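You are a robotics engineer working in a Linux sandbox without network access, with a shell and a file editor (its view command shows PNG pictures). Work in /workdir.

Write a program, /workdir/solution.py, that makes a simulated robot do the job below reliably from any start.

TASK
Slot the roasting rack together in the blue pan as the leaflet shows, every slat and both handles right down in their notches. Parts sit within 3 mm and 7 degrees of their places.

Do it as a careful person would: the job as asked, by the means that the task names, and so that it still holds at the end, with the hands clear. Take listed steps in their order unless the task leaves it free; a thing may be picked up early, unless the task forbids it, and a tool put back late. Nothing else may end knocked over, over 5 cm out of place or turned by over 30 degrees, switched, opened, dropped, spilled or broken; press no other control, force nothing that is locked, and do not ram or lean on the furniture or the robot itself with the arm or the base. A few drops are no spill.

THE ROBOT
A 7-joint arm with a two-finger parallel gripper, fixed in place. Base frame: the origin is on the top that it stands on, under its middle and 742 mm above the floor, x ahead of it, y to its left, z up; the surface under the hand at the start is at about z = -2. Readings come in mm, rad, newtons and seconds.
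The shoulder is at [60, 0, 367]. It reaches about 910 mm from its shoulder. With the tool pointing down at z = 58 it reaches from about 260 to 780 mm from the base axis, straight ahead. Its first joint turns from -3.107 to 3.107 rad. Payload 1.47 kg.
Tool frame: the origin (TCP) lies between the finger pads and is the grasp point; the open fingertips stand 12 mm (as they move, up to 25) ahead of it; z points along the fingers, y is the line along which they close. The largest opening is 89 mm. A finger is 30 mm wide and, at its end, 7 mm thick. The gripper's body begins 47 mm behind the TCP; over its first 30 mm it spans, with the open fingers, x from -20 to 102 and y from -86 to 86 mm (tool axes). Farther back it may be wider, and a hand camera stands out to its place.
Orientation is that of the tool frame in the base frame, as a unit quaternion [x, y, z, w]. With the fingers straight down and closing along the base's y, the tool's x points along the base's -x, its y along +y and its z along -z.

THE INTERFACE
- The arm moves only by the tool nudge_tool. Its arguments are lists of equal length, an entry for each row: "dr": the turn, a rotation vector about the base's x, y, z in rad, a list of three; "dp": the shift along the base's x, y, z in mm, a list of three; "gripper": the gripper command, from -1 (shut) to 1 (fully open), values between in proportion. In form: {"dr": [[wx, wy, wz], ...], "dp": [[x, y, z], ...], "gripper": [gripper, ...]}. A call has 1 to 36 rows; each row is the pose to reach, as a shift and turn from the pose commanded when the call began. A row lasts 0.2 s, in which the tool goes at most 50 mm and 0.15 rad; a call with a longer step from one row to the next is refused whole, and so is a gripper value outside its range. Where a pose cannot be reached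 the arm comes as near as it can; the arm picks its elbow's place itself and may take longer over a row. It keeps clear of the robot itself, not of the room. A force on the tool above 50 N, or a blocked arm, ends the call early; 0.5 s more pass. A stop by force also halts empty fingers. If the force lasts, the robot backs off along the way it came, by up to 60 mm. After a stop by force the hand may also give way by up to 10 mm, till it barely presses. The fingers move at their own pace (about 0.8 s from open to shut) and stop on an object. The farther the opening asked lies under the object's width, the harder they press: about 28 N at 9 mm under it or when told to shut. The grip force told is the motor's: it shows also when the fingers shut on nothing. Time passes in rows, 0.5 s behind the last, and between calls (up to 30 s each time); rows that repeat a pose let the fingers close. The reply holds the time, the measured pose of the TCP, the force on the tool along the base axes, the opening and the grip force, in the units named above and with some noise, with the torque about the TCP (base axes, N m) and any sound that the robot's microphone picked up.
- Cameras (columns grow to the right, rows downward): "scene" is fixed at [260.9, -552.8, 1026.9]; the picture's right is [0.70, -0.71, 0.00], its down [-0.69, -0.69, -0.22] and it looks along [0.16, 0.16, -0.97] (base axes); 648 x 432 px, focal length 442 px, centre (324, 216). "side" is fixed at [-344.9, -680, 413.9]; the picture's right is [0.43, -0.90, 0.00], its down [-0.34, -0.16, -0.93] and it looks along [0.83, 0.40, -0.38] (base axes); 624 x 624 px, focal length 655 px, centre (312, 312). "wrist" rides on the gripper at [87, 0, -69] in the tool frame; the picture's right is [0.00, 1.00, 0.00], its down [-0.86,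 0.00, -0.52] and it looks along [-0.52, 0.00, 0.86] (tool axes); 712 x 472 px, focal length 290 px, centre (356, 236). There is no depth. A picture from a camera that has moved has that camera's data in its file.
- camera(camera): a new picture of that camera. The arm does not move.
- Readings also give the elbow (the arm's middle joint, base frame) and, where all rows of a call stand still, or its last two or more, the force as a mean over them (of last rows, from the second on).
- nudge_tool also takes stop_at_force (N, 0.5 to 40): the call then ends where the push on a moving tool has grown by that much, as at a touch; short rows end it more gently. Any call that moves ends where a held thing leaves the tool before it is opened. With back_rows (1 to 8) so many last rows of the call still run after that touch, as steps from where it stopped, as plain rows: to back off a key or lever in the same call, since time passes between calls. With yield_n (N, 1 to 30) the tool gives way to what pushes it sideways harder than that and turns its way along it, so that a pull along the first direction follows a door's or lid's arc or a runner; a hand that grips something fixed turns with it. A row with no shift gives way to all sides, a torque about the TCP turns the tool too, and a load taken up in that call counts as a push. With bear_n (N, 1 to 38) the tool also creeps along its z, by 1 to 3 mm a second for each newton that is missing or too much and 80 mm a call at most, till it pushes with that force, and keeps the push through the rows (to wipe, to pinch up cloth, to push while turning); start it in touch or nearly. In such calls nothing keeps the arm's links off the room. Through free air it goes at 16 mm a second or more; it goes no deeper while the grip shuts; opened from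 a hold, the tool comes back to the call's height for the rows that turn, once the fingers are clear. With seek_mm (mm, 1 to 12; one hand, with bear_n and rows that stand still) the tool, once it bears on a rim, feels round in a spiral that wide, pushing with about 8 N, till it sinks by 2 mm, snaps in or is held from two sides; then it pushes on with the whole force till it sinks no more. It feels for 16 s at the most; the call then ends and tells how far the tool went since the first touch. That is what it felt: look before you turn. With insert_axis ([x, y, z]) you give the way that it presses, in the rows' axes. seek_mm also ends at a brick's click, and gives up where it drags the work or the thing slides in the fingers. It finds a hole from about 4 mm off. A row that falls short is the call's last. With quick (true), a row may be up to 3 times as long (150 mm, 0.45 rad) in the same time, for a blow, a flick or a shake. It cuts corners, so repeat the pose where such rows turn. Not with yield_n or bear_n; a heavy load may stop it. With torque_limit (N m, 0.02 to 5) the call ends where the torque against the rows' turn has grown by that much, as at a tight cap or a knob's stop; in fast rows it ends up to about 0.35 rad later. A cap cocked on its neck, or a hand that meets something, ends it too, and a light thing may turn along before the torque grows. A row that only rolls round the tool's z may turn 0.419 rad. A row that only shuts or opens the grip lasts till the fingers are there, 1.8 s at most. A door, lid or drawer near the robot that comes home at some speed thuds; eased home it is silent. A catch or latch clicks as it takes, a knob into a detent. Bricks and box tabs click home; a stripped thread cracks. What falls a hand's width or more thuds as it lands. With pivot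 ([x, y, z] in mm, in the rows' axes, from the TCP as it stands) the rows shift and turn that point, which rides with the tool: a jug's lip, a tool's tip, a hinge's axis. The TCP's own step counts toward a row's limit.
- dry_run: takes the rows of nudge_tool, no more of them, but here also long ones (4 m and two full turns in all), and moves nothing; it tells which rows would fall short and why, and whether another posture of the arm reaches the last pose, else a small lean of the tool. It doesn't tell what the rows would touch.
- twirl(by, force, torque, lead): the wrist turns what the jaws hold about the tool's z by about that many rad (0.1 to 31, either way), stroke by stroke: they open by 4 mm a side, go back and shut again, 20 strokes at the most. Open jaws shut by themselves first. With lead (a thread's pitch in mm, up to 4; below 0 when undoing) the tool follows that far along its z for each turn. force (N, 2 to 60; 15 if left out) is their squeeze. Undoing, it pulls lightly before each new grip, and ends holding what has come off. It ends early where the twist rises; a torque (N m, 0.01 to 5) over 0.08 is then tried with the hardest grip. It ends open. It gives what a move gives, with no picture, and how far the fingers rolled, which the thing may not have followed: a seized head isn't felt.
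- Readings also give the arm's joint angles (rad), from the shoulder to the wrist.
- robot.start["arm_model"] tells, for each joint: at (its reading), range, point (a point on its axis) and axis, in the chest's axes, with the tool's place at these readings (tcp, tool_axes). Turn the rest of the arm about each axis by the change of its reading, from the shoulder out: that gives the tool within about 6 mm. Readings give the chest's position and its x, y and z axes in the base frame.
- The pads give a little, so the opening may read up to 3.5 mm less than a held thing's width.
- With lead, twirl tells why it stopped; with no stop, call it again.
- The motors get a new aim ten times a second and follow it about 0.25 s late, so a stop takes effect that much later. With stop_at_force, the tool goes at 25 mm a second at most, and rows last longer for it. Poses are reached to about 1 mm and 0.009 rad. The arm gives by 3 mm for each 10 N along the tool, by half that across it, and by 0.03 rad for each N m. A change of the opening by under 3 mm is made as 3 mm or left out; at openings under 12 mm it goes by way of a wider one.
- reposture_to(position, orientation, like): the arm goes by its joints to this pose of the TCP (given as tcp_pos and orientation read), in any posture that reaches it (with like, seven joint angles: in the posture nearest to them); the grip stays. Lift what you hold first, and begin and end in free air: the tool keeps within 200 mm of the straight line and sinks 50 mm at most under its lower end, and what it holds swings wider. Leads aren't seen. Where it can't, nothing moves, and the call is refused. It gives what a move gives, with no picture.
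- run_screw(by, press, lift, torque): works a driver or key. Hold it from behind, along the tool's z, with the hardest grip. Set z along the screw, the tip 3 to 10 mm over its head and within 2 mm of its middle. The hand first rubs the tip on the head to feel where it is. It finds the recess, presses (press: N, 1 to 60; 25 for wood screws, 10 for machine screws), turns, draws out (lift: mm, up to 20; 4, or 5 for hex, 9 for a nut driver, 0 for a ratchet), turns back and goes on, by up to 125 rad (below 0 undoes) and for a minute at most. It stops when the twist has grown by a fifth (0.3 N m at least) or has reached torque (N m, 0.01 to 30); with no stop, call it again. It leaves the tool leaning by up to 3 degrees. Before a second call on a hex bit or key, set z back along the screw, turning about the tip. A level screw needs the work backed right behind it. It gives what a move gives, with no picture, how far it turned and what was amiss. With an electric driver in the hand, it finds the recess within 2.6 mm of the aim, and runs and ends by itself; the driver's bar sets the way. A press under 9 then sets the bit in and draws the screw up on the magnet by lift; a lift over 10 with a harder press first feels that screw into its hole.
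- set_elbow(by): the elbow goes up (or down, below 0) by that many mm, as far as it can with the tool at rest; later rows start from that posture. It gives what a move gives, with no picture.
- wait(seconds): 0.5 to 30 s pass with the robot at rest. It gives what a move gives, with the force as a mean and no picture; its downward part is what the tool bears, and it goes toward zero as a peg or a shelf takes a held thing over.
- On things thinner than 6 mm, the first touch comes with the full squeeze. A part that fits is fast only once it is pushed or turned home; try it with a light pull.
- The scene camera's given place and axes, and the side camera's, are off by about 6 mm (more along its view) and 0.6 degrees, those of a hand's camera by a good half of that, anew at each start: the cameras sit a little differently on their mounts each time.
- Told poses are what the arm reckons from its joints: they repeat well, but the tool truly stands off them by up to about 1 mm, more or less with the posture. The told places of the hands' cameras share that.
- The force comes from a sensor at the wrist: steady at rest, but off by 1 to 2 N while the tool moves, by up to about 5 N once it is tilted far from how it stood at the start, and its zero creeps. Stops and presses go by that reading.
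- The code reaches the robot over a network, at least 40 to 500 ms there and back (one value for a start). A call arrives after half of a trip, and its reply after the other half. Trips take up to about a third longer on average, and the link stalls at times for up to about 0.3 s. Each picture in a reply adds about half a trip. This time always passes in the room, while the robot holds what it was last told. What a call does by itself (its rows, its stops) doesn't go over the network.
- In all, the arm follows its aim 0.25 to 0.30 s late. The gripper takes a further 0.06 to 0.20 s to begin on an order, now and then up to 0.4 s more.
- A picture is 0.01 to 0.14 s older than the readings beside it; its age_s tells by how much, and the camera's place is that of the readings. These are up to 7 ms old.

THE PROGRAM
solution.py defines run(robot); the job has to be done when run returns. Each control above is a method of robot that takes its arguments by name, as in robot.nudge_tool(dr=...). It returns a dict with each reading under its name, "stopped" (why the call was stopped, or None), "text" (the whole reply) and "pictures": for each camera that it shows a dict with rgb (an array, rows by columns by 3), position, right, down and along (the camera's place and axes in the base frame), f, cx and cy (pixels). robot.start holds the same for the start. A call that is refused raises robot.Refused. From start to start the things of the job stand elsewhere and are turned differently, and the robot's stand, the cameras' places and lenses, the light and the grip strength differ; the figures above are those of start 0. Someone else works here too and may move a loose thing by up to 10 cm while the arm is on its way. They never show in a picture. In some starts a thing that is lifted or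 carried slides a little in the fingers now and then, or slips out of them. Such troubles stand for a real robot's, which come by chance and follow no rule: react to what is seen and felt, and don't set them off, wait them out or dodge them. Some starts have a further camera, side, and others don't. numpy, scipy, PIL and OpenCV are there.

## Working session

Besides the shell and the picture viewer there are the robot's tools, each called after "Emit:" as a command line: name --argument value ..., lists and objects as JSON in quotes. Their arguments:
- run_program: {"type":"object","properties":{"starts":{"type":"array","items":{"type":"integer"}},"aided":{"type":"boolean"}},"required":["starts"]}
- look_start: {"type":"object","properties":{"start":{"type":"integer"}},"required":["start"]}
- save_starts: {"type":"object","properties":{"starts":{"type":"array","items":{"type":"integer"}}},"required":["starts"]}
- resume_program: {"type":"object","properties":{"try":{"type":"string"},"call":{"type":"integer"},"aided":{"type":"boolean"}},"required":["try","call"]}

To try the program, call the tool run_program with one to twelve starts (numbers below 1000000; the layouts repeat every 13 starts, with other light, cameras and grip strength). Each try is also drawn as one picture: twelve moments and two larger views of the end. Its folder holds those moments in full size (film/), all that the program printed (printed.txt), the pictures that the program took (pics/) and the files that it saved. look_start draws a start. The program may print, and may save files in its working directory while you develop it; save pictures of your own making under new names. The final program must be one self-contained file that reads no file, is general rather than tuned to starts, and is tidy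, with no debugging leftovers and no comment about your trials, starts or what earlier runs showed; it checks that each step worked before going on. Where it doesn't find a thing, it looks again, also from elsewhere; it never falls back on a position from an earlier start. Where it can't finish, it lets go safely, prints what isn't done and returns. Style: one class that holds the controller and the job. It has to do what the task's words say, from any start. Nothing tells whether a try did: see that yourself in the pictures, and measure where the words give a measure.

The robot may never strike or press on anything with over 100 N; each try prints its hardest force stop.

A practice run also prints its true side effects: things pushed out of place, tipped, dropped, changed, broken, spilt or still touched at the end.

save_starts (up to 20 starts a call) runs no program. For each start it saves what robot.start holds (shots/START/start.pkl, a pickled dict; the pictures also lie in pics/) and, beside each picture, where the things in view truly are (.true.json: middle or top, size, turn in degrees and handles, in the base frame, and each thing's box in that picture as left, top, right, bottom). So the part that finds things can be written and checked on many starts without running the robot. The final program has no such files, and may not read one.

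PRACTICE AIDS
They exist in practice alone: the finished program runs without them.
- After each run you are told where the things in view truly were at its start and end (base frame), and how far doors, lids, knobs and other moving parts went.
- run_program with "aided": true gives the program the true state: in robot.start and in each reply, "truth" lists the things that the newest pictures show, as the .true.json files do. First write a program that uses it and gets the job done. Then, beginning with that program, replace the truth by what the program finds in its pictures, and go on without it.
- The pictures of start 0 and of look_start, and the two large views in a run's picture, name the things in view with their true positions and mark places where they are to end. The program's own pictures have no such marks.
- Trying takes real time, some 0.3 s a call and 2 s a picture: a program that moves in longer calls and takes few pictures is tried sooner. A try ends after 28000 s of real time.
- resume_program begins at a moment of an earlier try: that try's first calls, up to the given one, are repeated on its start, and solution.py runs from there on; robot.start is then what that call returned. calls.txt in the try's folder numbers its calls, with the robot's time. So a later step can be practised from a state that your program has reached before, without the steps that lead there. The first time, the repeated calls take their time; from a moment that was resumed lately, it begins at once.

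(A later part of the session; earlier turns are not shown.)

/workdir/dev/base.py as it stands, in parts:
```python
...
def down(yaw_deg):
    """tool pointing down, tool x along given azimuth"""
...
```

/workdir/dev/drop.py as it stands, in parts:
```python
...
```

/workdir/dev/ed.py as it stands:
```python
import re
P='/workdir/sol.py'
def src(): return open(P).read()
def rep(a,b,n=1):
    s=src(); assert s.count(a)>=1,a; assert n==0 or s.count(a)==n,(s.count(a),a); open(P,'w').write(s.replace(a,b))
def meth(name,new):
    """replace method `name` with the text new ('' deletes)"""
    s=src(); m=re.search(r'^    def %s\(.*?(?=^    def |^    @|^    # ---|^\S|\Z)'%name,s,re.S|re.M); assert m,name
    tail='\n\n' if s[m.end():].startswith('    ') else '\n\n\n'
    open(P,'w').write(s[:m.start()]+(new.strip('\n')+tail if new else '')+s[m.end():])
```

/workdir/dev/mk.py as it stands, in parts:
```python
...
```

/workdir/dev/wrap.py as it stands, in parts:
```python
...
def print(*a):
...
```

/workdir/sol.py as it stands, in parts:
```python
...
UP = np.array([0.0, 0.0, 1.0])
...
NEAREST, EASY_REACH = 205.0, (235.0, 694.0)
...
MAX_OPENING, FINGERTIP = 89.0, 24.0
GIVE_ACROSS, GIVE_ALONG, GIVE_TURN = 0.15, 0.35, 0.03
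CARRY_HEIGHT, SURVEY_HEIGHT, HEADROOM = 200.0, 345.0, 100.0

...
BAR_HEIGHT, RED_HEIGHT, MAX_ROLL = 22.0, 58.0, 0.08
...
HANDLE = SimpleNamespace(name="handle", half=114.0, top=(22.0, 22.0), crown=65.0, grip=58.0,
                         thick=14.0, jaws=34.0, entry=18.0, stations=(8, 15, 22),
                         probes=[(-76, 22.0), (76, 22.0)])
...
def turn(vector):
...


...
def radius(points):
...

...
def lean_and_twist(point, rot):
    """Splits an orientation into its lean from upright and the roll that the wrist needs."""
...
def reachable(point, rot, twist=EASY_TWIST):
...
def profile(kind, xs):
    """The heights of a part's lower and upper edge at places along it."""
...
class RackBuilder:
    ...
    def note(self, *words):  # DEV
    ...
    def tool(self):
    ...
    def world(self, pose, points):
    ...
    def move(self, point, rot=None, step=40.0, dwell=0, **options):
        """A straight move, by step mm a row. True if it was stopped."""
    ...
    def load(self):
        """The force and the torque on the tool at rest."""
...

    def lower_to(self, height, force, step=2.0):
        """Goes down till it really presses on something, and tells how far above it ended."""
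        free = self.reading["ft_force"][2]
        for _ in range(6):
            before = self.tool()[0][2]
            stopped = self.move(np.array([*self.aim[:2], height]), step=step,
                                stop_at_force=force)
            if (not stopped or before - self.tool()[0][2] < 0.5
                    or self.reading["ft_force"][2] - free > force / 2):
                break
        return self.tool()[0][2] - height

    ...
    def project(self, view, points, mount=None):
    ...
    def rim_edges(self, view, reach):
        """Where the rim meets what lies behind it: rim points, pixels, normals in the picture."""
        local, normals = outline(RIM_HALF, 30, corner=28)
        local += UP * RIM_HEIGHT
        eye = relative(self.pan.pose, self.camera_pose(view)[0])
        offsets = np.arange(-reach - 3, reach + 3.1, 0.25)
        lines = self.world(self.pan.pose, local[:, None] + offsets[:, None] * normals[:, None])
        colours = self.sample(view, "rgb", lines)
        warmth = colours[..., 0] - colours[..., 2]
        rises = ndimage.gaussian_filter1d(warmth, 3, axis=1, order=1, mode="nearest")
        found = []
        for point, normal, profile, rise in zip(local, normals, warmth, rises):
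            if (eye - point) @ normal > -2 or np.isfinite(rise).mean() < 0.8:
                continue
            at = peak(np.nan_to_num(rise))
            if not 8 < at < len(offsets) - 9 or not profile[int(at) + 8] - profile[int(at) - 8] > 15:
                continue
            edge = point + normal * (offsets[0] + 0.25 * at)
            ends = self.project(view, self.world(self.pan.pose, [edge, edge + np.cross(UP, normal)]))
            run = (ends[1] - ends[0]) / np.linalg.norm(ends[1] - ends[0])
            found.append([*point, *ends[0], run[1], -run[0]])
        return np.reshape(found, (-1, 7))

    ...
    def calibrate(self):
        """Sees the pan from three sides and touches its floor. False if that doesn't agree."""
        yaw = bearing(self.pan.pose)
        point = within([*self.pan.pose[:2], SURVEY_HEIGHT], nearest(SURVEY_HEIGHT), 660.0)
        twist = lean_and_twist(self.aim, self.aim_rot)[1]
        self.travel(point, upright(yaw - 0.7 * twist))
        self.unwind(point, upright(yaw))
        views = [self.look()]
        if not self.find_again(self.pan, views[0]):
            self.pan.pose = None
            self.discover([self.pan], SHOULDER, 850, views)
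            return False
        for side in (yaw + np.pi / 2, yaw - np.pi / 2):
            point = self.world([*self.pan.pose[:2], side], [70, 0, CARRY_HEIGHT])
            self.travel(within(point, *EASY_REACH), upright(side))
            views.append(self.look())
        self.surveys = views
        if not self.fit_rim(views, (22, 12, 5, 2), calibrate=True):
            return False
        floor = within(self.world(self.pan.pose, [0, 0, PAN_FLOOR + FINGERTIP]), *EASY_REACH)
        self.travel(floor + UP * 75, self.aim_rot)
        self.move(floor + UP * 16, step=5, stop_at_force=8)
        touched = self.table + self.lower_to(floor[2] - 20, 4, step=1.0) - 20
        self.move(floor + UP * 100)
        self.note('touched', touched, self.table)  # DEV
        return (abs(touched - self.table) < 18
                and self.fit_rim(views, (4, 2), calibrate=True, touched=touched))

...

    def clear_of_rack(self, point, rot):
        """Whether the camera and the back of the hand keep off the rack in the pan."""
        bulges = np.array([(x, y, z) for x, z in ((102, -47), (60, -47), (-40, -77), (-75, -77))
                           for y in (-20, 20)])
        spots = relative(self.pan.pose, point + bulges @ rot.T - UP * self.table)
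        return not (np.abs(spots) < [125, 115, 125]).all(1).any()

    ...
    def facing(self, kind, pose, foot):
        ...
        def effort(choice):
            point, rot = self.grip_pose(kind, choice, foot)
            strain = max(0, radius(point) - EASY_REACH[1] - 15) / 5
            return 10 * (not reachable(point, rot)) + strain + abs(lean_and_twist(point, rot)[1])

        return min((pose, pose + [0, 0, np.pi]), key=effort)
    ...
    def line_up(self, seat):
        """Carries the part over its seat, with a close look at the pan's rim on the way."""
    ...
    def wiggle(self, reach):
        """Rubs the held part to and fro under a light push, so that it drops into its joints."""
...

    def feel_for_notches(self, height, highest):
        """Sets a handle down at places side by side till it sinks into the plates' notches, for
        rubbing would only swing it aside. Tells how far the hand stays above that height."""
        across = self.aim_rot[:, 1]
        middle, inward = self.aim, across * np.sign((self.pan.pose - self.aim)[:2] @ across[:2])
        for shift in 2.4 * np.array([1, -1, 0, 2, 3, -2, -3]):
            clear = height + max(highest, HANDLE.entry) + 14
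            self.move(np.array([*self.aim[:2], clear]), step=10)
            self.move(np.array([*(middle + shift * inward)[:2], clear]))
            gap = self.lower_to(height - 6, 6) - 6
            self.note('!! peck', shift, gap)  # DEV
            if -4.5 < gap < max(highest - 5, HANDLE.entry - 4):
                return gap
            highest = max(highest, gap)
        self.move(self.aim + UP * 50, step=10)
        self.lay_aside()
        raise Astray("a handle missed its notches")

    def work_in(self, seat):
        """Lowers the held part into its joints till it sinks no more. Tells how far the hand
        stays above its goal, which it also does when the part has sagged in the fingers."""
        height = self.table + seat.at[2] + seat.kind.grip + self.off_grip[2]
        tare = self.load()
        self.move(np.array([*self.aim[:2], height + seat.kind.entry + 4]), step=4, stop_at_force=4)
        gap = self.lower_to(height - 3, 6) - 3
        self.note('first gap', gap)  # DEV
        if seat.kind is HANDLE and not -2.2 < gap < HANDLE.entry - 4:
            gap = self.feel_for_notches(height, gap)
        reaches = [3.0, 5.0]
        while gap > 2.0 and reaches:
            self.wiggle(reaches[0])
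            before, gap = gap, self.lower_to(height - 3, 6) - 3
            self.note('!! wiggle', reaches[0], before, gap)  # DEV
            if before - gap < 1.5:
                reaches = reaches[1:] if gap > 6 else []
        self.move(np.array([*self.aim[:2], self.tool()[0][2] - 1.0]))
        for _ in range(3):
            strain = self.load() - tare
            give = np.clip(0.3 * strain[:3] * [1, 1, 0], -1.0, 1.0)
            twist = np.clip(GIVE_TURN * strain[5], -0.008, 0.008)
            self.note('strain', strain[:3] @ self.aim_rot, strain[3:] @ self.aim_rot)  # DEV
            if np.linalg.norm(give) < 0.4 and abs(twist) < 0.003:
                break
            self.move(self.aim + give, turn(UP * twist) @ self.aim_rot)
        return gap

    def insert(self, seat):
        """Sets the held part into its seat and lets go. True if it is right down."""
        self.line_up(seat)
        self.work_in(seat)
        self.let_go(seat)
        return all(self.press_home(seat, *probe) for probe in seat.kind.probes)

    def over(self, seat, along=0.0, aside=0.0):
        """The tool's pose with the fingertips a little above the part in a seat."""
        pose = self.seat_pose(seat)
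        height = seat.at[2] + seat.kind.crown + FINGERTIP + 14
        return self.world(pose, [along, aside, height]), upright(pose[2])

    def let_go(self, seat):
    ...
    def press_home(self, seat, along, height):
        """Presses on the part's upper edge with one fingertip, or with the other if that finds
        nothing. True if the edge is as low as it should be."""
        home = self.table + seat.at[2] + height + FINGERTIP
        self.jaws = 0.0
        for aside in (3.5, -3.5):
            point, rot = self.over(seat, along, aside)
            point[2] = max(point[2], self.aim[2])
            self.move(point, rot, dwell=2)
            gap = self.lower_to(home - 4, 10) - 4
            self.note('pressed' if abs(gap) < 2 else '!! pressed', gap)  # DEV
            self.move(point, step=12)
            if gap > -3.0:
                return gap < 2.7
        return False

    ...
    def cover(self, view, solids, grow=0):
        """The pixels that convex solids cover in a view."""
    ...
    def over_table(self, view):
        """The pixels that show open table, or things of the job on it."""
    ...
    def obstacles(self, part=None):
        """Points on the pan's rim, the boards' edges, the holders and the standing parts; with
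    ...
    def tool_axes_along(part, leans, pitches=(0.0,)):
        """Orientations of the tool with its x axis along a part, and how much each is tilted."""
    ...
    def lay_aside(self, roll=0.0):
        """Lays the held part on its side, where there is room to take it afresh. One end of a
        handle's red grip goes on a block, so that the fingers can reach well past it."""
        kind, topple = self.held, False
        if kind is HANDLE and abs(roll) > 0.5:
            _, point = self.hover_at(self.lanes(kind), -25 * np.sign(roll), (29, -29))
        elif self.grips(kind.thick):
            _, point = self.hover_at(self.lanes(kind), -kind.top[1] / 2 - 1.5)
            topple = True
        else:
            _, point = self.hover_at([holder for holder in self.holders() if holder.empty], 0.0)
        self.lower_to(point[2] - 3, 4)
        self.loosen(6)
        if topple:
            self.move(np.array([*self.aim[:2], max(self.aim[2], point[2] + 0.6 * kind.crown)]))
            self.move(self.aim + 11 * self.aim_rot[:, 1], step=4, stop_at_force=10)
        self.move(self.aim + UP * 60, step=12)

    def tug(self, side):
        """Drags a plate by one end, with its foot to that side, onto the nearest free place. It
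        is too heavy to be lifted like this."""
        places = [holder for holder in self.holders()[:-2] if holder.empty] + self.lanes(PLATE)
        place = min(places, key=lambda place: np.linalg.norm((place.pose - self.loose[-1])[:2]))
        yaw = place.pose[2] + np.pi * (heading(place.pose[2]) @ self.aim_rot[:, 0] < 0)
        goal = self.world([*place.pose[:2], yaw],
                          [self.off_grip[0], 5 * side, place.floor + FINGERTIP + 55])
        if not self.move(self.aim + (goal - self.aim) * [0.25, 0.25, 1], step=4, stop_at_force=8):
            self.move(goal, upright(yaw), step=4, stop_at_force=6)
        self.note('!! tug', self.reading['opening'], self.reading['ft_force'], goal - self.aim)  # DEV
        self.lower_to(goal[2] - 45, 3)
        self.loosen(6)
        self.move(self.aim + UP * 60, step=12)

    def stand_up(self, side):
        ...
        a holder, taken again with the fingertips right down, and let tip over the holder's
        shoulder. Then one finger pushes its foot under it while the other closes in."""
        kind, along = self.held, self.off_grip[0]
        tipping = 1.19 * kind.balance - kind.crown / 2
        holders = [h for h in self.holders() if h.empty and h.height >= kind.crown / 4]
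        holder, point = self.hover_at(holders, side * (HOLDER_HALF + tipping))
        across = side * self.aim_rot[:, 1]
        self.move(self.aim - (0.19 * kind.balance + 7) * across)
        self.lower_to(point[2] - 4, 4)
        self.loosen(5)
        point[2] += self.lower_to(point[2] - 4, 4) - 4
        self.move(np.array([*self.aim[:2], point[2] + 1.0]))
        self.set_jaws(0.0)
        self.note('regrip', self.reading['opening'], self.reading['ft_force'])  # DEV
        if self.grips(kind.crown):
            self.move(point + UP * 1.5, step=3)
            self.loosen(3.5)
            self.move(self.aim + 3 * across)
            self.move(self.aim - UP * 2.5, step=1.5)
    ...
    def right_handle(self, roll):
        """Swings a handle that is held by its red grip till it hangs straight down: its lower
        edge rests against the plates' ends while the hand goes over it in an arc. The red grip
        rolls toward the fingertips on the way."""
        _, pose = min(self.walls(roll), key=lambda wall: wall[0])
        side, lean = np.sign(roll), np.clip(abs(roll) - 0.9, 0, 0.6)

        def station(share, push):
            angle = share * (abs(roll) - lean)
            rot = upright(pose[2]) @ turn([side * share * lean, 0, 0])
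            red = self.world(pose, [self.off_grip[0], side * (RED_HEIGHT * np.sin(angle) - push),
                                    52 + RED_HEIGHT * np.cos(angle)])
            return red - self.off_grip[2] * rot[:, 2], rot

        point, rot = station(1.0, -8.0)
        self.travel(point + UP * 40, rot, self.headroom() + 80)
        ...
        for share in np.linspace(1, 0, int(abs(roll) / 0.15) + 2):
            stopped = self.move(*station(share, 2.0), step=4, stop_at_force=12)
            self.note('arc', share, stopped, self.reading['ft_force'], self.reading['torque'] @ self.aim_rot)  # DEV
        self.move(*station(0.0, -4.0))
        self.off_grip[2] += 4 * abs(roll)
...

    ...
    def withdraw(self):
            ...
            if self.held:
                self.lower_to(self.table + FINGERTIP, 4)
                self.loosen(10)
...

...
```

Emit:
resume_program --try "022_start25" --call 93 --aided true

```text
start 25: the program ran to its end; ended at 554 s after 226 calls; force stops 0; side effects: none; picture: runs/033_start25/film.png
truly, at the start (base frame, mm): blue roasting pan middle [525.0, -250.0, 12.0], turned -69.0 degrees; notched plate middle [832.0, -204.0, 39.0], turned 98.0 degrees; notched plate middle [881.0, -196.0, 39.0], turned 98.0 degrees; red lifting handle middle [733.0, -218.0, 38.0], turned 98.0 degrees; steel slat middle [117.0, -293.0, 17.0], turned 97.0 degrees; steel slat middle [148.0, -290.0, 17.0], turned 97.0 degrees; steel slat middle [179.0, -286.0, 17.0], turned 97.0 degrees; steel slat middle [209.0, -282.0, 17.0], turned 97.0 degrees; steel slat middle [240.0, -279.0, 17.0], turned 97.0 degrees; steel slat middle [271.0, -275.0, 17.0], turned 97.0 degrees; steel slat middle [302.0, -272.0, 17.0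], turned 97.0 degrees; red lifting handle middle [782.0, -211.0, 38.0], turned 98.0 degrees; rack leaflet middle [471.0, 46.0, 127.0], turned 15.0 degrees
truly, at the end (base frame, mm): blue roasting pan middle [316.0, -288.0, 12.0], turned -70.0 degrees; notched plate middle [285.0, -199.0, 31.0], turned -160.0 degrees; notched plate middle [349.0, -378.0, 31.0], turned -160.0 degrees; red lifting handle middle [506.0, -209.0, 38.0], turned 97.0 degrees; steel slat middle [-51.0, -320.0, 17.0], turned 96.0 degrees; steel slat middle [-20.0, -317.0, 17.0], turned 96.0 degrees; steel slat middle [11.0, -314.0, 17.0], turned 96.0 degrees; steel slat middle [42.0, -312.0, 17.0], turned 96.0 degrees; steel slat middle [72.0, -308.0, 17.0], turned 96.0 degrees; steel slat middle [103.0, -304.0, 17.0], turned 96.0 degrees; steel slat middle [134.0, -301.0, 17.0], turned 96.0 degrees; red lifting handle middle [558.0, -203.0, 38.0], turned 97.0 degrees; plate board middle [582.0, -200.0, 6.0], turned 7.0 degrees; slat board middle [41.0, -311.0, 4.0], turned 6.0 degrees; rack leaflet middle [471.0, 46.0, 127.0], turned 15.0 degrees
calls 226 clock 554.3 cpu 82 | !! room; !! room; !! missed; !! room
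```

```bash
cd /workdir && cat > dev/t.py <<'E'
import pickle,glob,numpy as np
n=0
for f in sorted(glob.glob('runs/*/truths.pkl')):
    T=pickle.load(open(f,'rb')); last={}; n+=1
    zs=[t[1][2] for t in T]
    for i,t in enumerate(T):
        for o in t[-1]:
            if o['name'] in('notched plate','steel slat','red lifting handle') or 'centre' not in o: continue
            c=np.array(o['centre'])
            if o['name'] in last:
                j,p=last[o['name']]
                if np.linalg.norm(c-p)>12 and (min(zs[j:i+1])>95 or ('board' not in o['name'] and 'pan' not in o['name'])): print(f,o['name'],T[j][0],t[0],p,c)
            last[o['name']]=(i,c)
print(n,list(last))
E
python3 dev/t.py | tail -20
```

```text
runs/016_start1/truths.pkl rack leaflet 278 279 [ -86. -382.  127.] [ -99. -386.  127.]
runs/016_start1/truths.pkl rack leaflet 288 290 [-103. -388.  127.] [-118. -393.  127.]
runs/016_start1/truths.pkl rack leaflet 290 291 [-118. -393.  127.] [-133. -398.  127.]
runs/016_start2/truths.pkl blue napkin 82 83 [340. 266.  17.] [338. 264.  36.]
runs/016_start2/truths.pkl blue napkin 83 84 [338. 264.  36.] [350. 119.  53.]
runs/016_start2/truths.pkl blue roasting pan 100 102 [ 351. -263.   18.] [ 299. -273.   18.]
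runs/016_start2/truths.pkl blue napkin 183 184 [347. 110.  53.] [365. -48.  58.]
runs/020_start10/truths.pkl plate board 96 97 [653. 207.  12.] [640. 177.  12.]
runs/020_start20/truths.pkl blue napkin 191 192 [ 41. 434.  17.] [347. 120.  45.]
runs/020_start20/truths.pkl blue napkin 434 435 [345. 114.  31.] [446.  67.  28.]
runs/020_start8/truths.pkl blue napkin 245 246 [304. 216.  19.] [ 316. -225.   47.]
runs/020_start8/truths.pkl blue napkin 299 300 [ 309. -226.   34.] [ 282. -225.   33.]
runs/020_start8/truths.pkl blue napkin 320 321 [ 282. -226.   33.] [ 254. -224.   32.]
runs/020_start8/truths.pkl blue napkin 450 451 [ 254. -224.   31.] [ 242. -327.   26.]
runs/022_start27/truths.pkl rack leaflet 118 119 [  11. -369.  126.] [  -1. -372.  126.]
runs/022_start27/truths.pkl rack leaflet 193 194 [  -6. -373.  126.] [ -24. -375.  126.]
runs/022_start27/truths.pkl rack leaflet 214 215 [ -29. -375.  126.] [ -48. -378.  126.]
runs/030_start27/truths.pkl blue roasting pan 50 51 [ 284. -265.   11.] [ 236. -330.   11.]
runs/030_start27/truths.pkl plate board 50 51 [352.  25.  39.] [ 294. -170.  105.]
80 ['blue roasting pan', 'plate board', 'rack leaflet', 'blue napkin', 'slat board']
```

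```bash
cd /workdir && cat > dev/p.py <<'E'
from ed import *
meth('feel_for_notches','''    def feel_for_notches(self, height, highest):
        """Sets a handle down at places side by side till it sinks into the plates' notches, for
        rubbing would only swing it aside. False if it doesn't."""
        across = self.aim_rot[:, 1]
        middle, inward = self.aim, across * np.sign((self.pan.pose - self.aim)[:2] @ across[:2])
        for shift in 2.4 * np.array([1, -1, 0, 2, 3, -2, -3]):
            clear = height + max(highest, HANDLE.entry) + 14
            self.move(np.array([*self.aim[:2], clear]), step=10)
            self.move(np.array([*(middle + shift * inward)[:2], clear]))
            gap = self.touch_down(height, 6, 6)
            self.note('!! peck', shift, gap)  # DEV
            if -4.5 < gap < max(highest - 5, HANDLE.entry - 4):
                return True
            highest = max(highest, gap)
        return False
''')
meth('work_in','''    def work_in(self, seat):
        """Lowers the held part into its joints till it sinks no more; the hand ends too high if
        the part has sagged in the fingers. False if the part hasn't entered them."""
        height = self.table + seat.at[2] + seat.kind.grip + self.off_grip[2]
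        self.move(np.array([*self.aim[:2], height + seat.kind.entry + 4]), step=4, stop_at_force=4)
        gap = self.touch_down(height, 6, 6)
        self.note('first gap', gap)  # DEV
        if seat.kind is HANDLE and not -2.2 < gap < HANDLE.entry - 4:
            if not self.feel_for_notches(height, gap):
                return False
            gap = self.tool()[0][2] - height
        reaches = [3.0, 5.0]
        while gap > 2.0 and reaches:
            self.wiggle(reaches[0])
            before, gap = gap, self.touch_down(height, 6, 6)
            self.note('!! wiggle', reaches[0], before, gap)  # DEV
            if before - gap < 1.5:
                reaches = reaches[1:] if gap > 6 else []
        return seat.kind is HANDLE or -5 < gap < seat.kind.entry - 2

    def ease(self, tare):
        """Gives way to the joints' push on the held part, so that it won't jump when let go."""
        self.move(np.array([*self.aim[:2], self.tool()[0][2] - 1.0]))
        for _ in range(3):
            push = self.load() - tare
            give = np.clip(0.3 * push[:3] * [1, 1, 0], -1.0, 1.0)
            twist = np.clip(0.03 * push[5], -0.008, 0.008)
            self.note('strain', push[:3] @ self.aim_rot, push[3:] @ self.aim_rot)  # DEV
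            if np.linalg.norm(give) < 0.4 and abs(twist) < 0.003:
                return
            self.move(self.aim + give, turn(UP * twist) @ self.aim_rot)
''')
meth('insert','''    def insert(self, seat):
        """Sets the held part into its seat and lets go. True if it is right down."""
        for _ in range(3):
            self.line_up(seat)
            tare = self.load()
            if self.work_in(seat):
                self.ease(tare)
                self.let_go(seat)
                return all(self.press_home(seat, *probe) for probe in seat.kind.probes)
            self.move(self.aim + UP * 50, step=10)
        self.lay_aside()
        return False
''')
meth('lower_to','''    def touch_down(self, height, beyond, force, step=2.0):
        """Goes down till it really presses on something, at most so far beyond the height at
        which that is expected. Tells how far above that height it ended."""
        free = self.reading["ft_force"][2]
        for _ in range(6):
            before = self.tool()[0][2]
            stopped = self.move(np.array([*self.aim[:2], height - beyond]), step=step,
                                stop_at_force=force)
            if (not stopped or before - self.tool()[0][2] < 0.5
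                    or self.reading["ft_force"][2] - free > force / 2):
                break
        return self.tool()[0][2] - height
''')
rep("self.lower_to(floor[2] - 20, 4, step=1.0) - 20","self.touch_down(floor[2], beyond=20, force=4, step=1.0)")
rep("self.lower_to(home - 4, 10) - 4","self.touch_down(home, beyond=4, force=10)")
rep("self.lower_to(point[2] - 3, 4)","self.touch_down(point[2], beyond=3, force=4)")
rep("self.lower_to(goal[2] - 45, 3)","self.touch_down(goal[2], beyond=45, force=3)")
rep("self.lower_to(point[2] - 4, 4) - 4","self.touch_down(point[2], beyond=4, force=4)")
rep("self.lower_to(point[2] - 4, 4)","self.touch_down(point[2], beyond=4, force=4)")
rep("self.lower_to(self.table + FINGERTIP, 4)","self.touch_down(self.table + FINGERTIP, beyond=0, force=4)")
rep("self.touch_down(height, 6, 6)","self.touch_down(height, beyond=6, force=6)",0)
rep("GIVE_ACROSS, GIVE_ALONG, GIVE_TURN = 0.15, 0.35, 0.03\n","")
rep('''            stopped = self.move(*station(share, 2.0), step=4, stop_at_force=12)
            self.note('arc', share, stopped, self''','''            self.move(*station(share, 2.0), step=4, stop_at_force=12)
            self.note('arc', share, self''')
E
(cd dev && python3 p.py); grep -n "lower_to\|GIVE" sol.py dev/wrap.py dev/drop.py; grep -h "first gap" runs/02[0-9]*/log.txt runs/03*/log.txt | awk '{print $5}' | sort -n | awk '$1<-1.2 || $1>9' | tr '\n' ' '; grep -v "# DEV" sol.py | awk 'length>100{print NR": "$0}'; python3 -m pyflakes sol.py; python3 -m pylint --version
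```

```text
-3.70 -3.30 -3.29 -3.20 -3.06 -3.00 -2.99 -2.90 -2.80 -2.80 -2.73 -2.60 -2.56 -2.20 -1.89 -1.72 -1.70 -1.63 9.80 10.00 10.68 10.70 11.48 11.57 11.88 12.10 12.46 13.98 598:             if not 8 < at < len(offsets) - 9 or not profile[int(at) + 8] - profile[int(at) - 8] > 15:
601:             ends = self.project(view, self.world(self.pan.pose, [edge, edge + np.cross(UP, normal)]))
655:         line, left, right = (ndimage.map_coordinates(band, [along[i, j], across[i, j] + aside], order=1)
895:                     if not (reachable(point, rot) and (hinge != 1 or self.clear_of_rack(point, rot))):
1115:         self.move(np.array([*self.aim[:2], max(self.aim[2] + rise, self.over(seat)[0][2])]), step=12)
1224:         in_pan, on_wood = self.cover(view, pan, -4), self.over_table(view) & ~self.cover(view, pan, 3)
1241:             strange += region * np.nan_to_num(contrast).clip(-1, 1) * (full / 0.08 - 1.75).clip(0, 1)
1262:         facing = np.einsum("ni,nij->nj", eye - origins, rots) @ normals.T - (points * normals).sum(1)
1366:                 part.origin, part.rot = part.origin + part.rot[:, 2] * BAR_HEIGHT, part.rot * [1, -1, -1]
1549:             apart = np.linalg.norm((obstacles[:, None] - points - shift * across)[above, :2], axis=1)
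1574:         """Ways for the shut fingers to push a part that far along: cost, start, end, orientation."""
1577:                 self.tool_axes_along(part, (0, 0.2, -0.2), (0, 0.3, -0.3)), (0.1, 0.5, 0.9), (0, 5, -5)):
python3.13: No module named pyflakes
python3.13: No module named pylint
```

```bash
cd /workdir && cat > dev/p.py <<'E'
from ed import *
rep('''        for point, normal, profile, rise in zip(local, normals, warmth, rises):''','''        for point, normal, line, rise in zip(local, normals, warmth, rises):''')
rep('''not profile[int(at) + 8] - profile[int(at) - 8] > 15:''','''not line[int(at) + 8] - line[int(at) - 8] > 15:''')
rep('''            ends = self.project(view, self.world(self.pan.pose, [edge, edge + np.cross(UP, normal)]))
''','''            ends = self.world(self.pan.pose, [edge, edge + np.cross(UP, normal)])
            ends = self.project(view, ends)
''')
rep('''        line, left, right = (ndimage.map_coordinates(band, [along[i, j], across[i, j] + aside], order=1)
                             for aside in (0, 20, -20))
''','''        line, left, right = (
            ndimage.map_coordinates(band, [along[i, j], across[i, j] + aside], order=1)
            for aside in (0, 20, -20))
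''')
rep('''                    if not (reachable(point, rot) and (hinge != 1 or self.clear_of_rack(point, rot))):
''','''                    if not reachable(point, rot) or (hinge == 1 and self.meets_rack(point, rot)):
''')
rep('''    def clear_of_rack(self, point, rot):
        """Whether the camera and the back of the hand keep off the rack in the pan."""''','''    def meets_rack(self, point, rot):
        """Whether the camera or the back of the hand would meet the rack in the pan."""''')
rep("return not (np.abs(spots) < [125, 115, 125]).all(1).any()","return (np.abs(spots) < [125, 115, 125]).all(1).any()")
rep('''        self.move(np.array([*self.aim[:2], max(self.aim[2] + rise, self.over(seat)[0][2])]), step=12)
''','''        self.move(self.aim + UP * max(rise, self.over(seat)[0][2] - self.aim[2]), step=12)
''')
rep('''        in_pan, on_wood = self.cover(view, pan, -4), self.over_table(view) & ~self.cover(view, pan, 3)
''','''        in_pan = self.cover(view, pan, -4)
        on_wood = self.over_table(view) & ~self.cover(view, pan, 3)
''')
rep('''            strange += region * np.nan_to_num(contrast).clip(-1, 1) * (full / 0.08 - 1.75).clip(0, 1)
''','''            trust = region * (full / 0.08 - 1.75).clip(0, 1)
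            strange += trust * np.nan_to_num(contrast).clip(-1, 1)
''')
rep('''        facing = np.einsum("ni,nij->nj", eye - origins, rots) @ normals.T - (points * normals).sum(1)
''','''        eyes = np.einsum("ni,nij->nj", eye - origins, rots)
        facing = eyes @ normals.T - (points * normals).sum(1)
''')
rep('''                part.origin, part.rot = part.origin + part.rot[:, 2] * BAR_HEIGHT, part.rot * [1, -1, -1]
''','''                part.origin = part.origin + part.rot[:, 2] * BAR_HEIGHT
                part.rot = part.rot * [1, -1, -1]
''')
rep('''            apart = np.linalg.norm((obstacles[:, None] - points - shift * across)[above, :2], axis=1)
            return 0.1 * abs(shift) - apart.min(initial=4.0)
''','''            apart = (obstacles[:, None] - points - shift * across)[above, :2]
            return 0.1 * abs(shift) - np.linalg.norm(apart, axis=1).min(initial=4.0)
''')
rep('''        """Ways for the shut fingers to push a part that far along: cost, start, end, orientation."""
        ahead = np.sign(way) * part.rot[:, 0] * [1, 1, 0]
        for (rot, tilt), share, aside in product(
                self.tool_axes_along(part, (0, 0.2, -0.2), (0, 0.3, -0.3)), (0.1, 0.5, 0.9), (0, 5, -5)):
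''','''        """Ways for shut fingers to push a part that far along: cost, start, end, orientation."""
        ahead = np.sign(way) * part.rot[:, 0] * [1, 1, 0]
        rots = self.tool_axes_along(part, (0, 0.2, -0.2), (0, 0.3, -0.3))
        for (rot, tilt), share, aside in product(rots, (0.1, 0.5, 0.9), (0, 5, -5)):
''')
rep('''            strain = max(0, radius(point) - EASY_REACH[1] - 15) / 5
            return 10 * (not reachable(point, rot)) + strain + abs(lean_and_twist(point, rot)[1])
''','''            stretch = max(0, radius(point) - EASY_REACH[1] - 15) / 5
            return 10 * (not reachable(point, rot)) + stretch + abs(lean_and_twist(point, rot)[1])
''')
E
(cd dev && python3 p.py); grep -v "# DEV" sol.py | awk 'length>100{print NR": "$0}'; sed -i 's/^CHANCE = .*/CHANCE = dict(plate=0.25, slat=0.3, handle=0.3)/; s/^SEED = .*/SEED = 2/' dev/drop.py; python3 dev/mk.py dev/drop.py; cp sol.py dev/sol_v7.py
```

```text
(no output)
```

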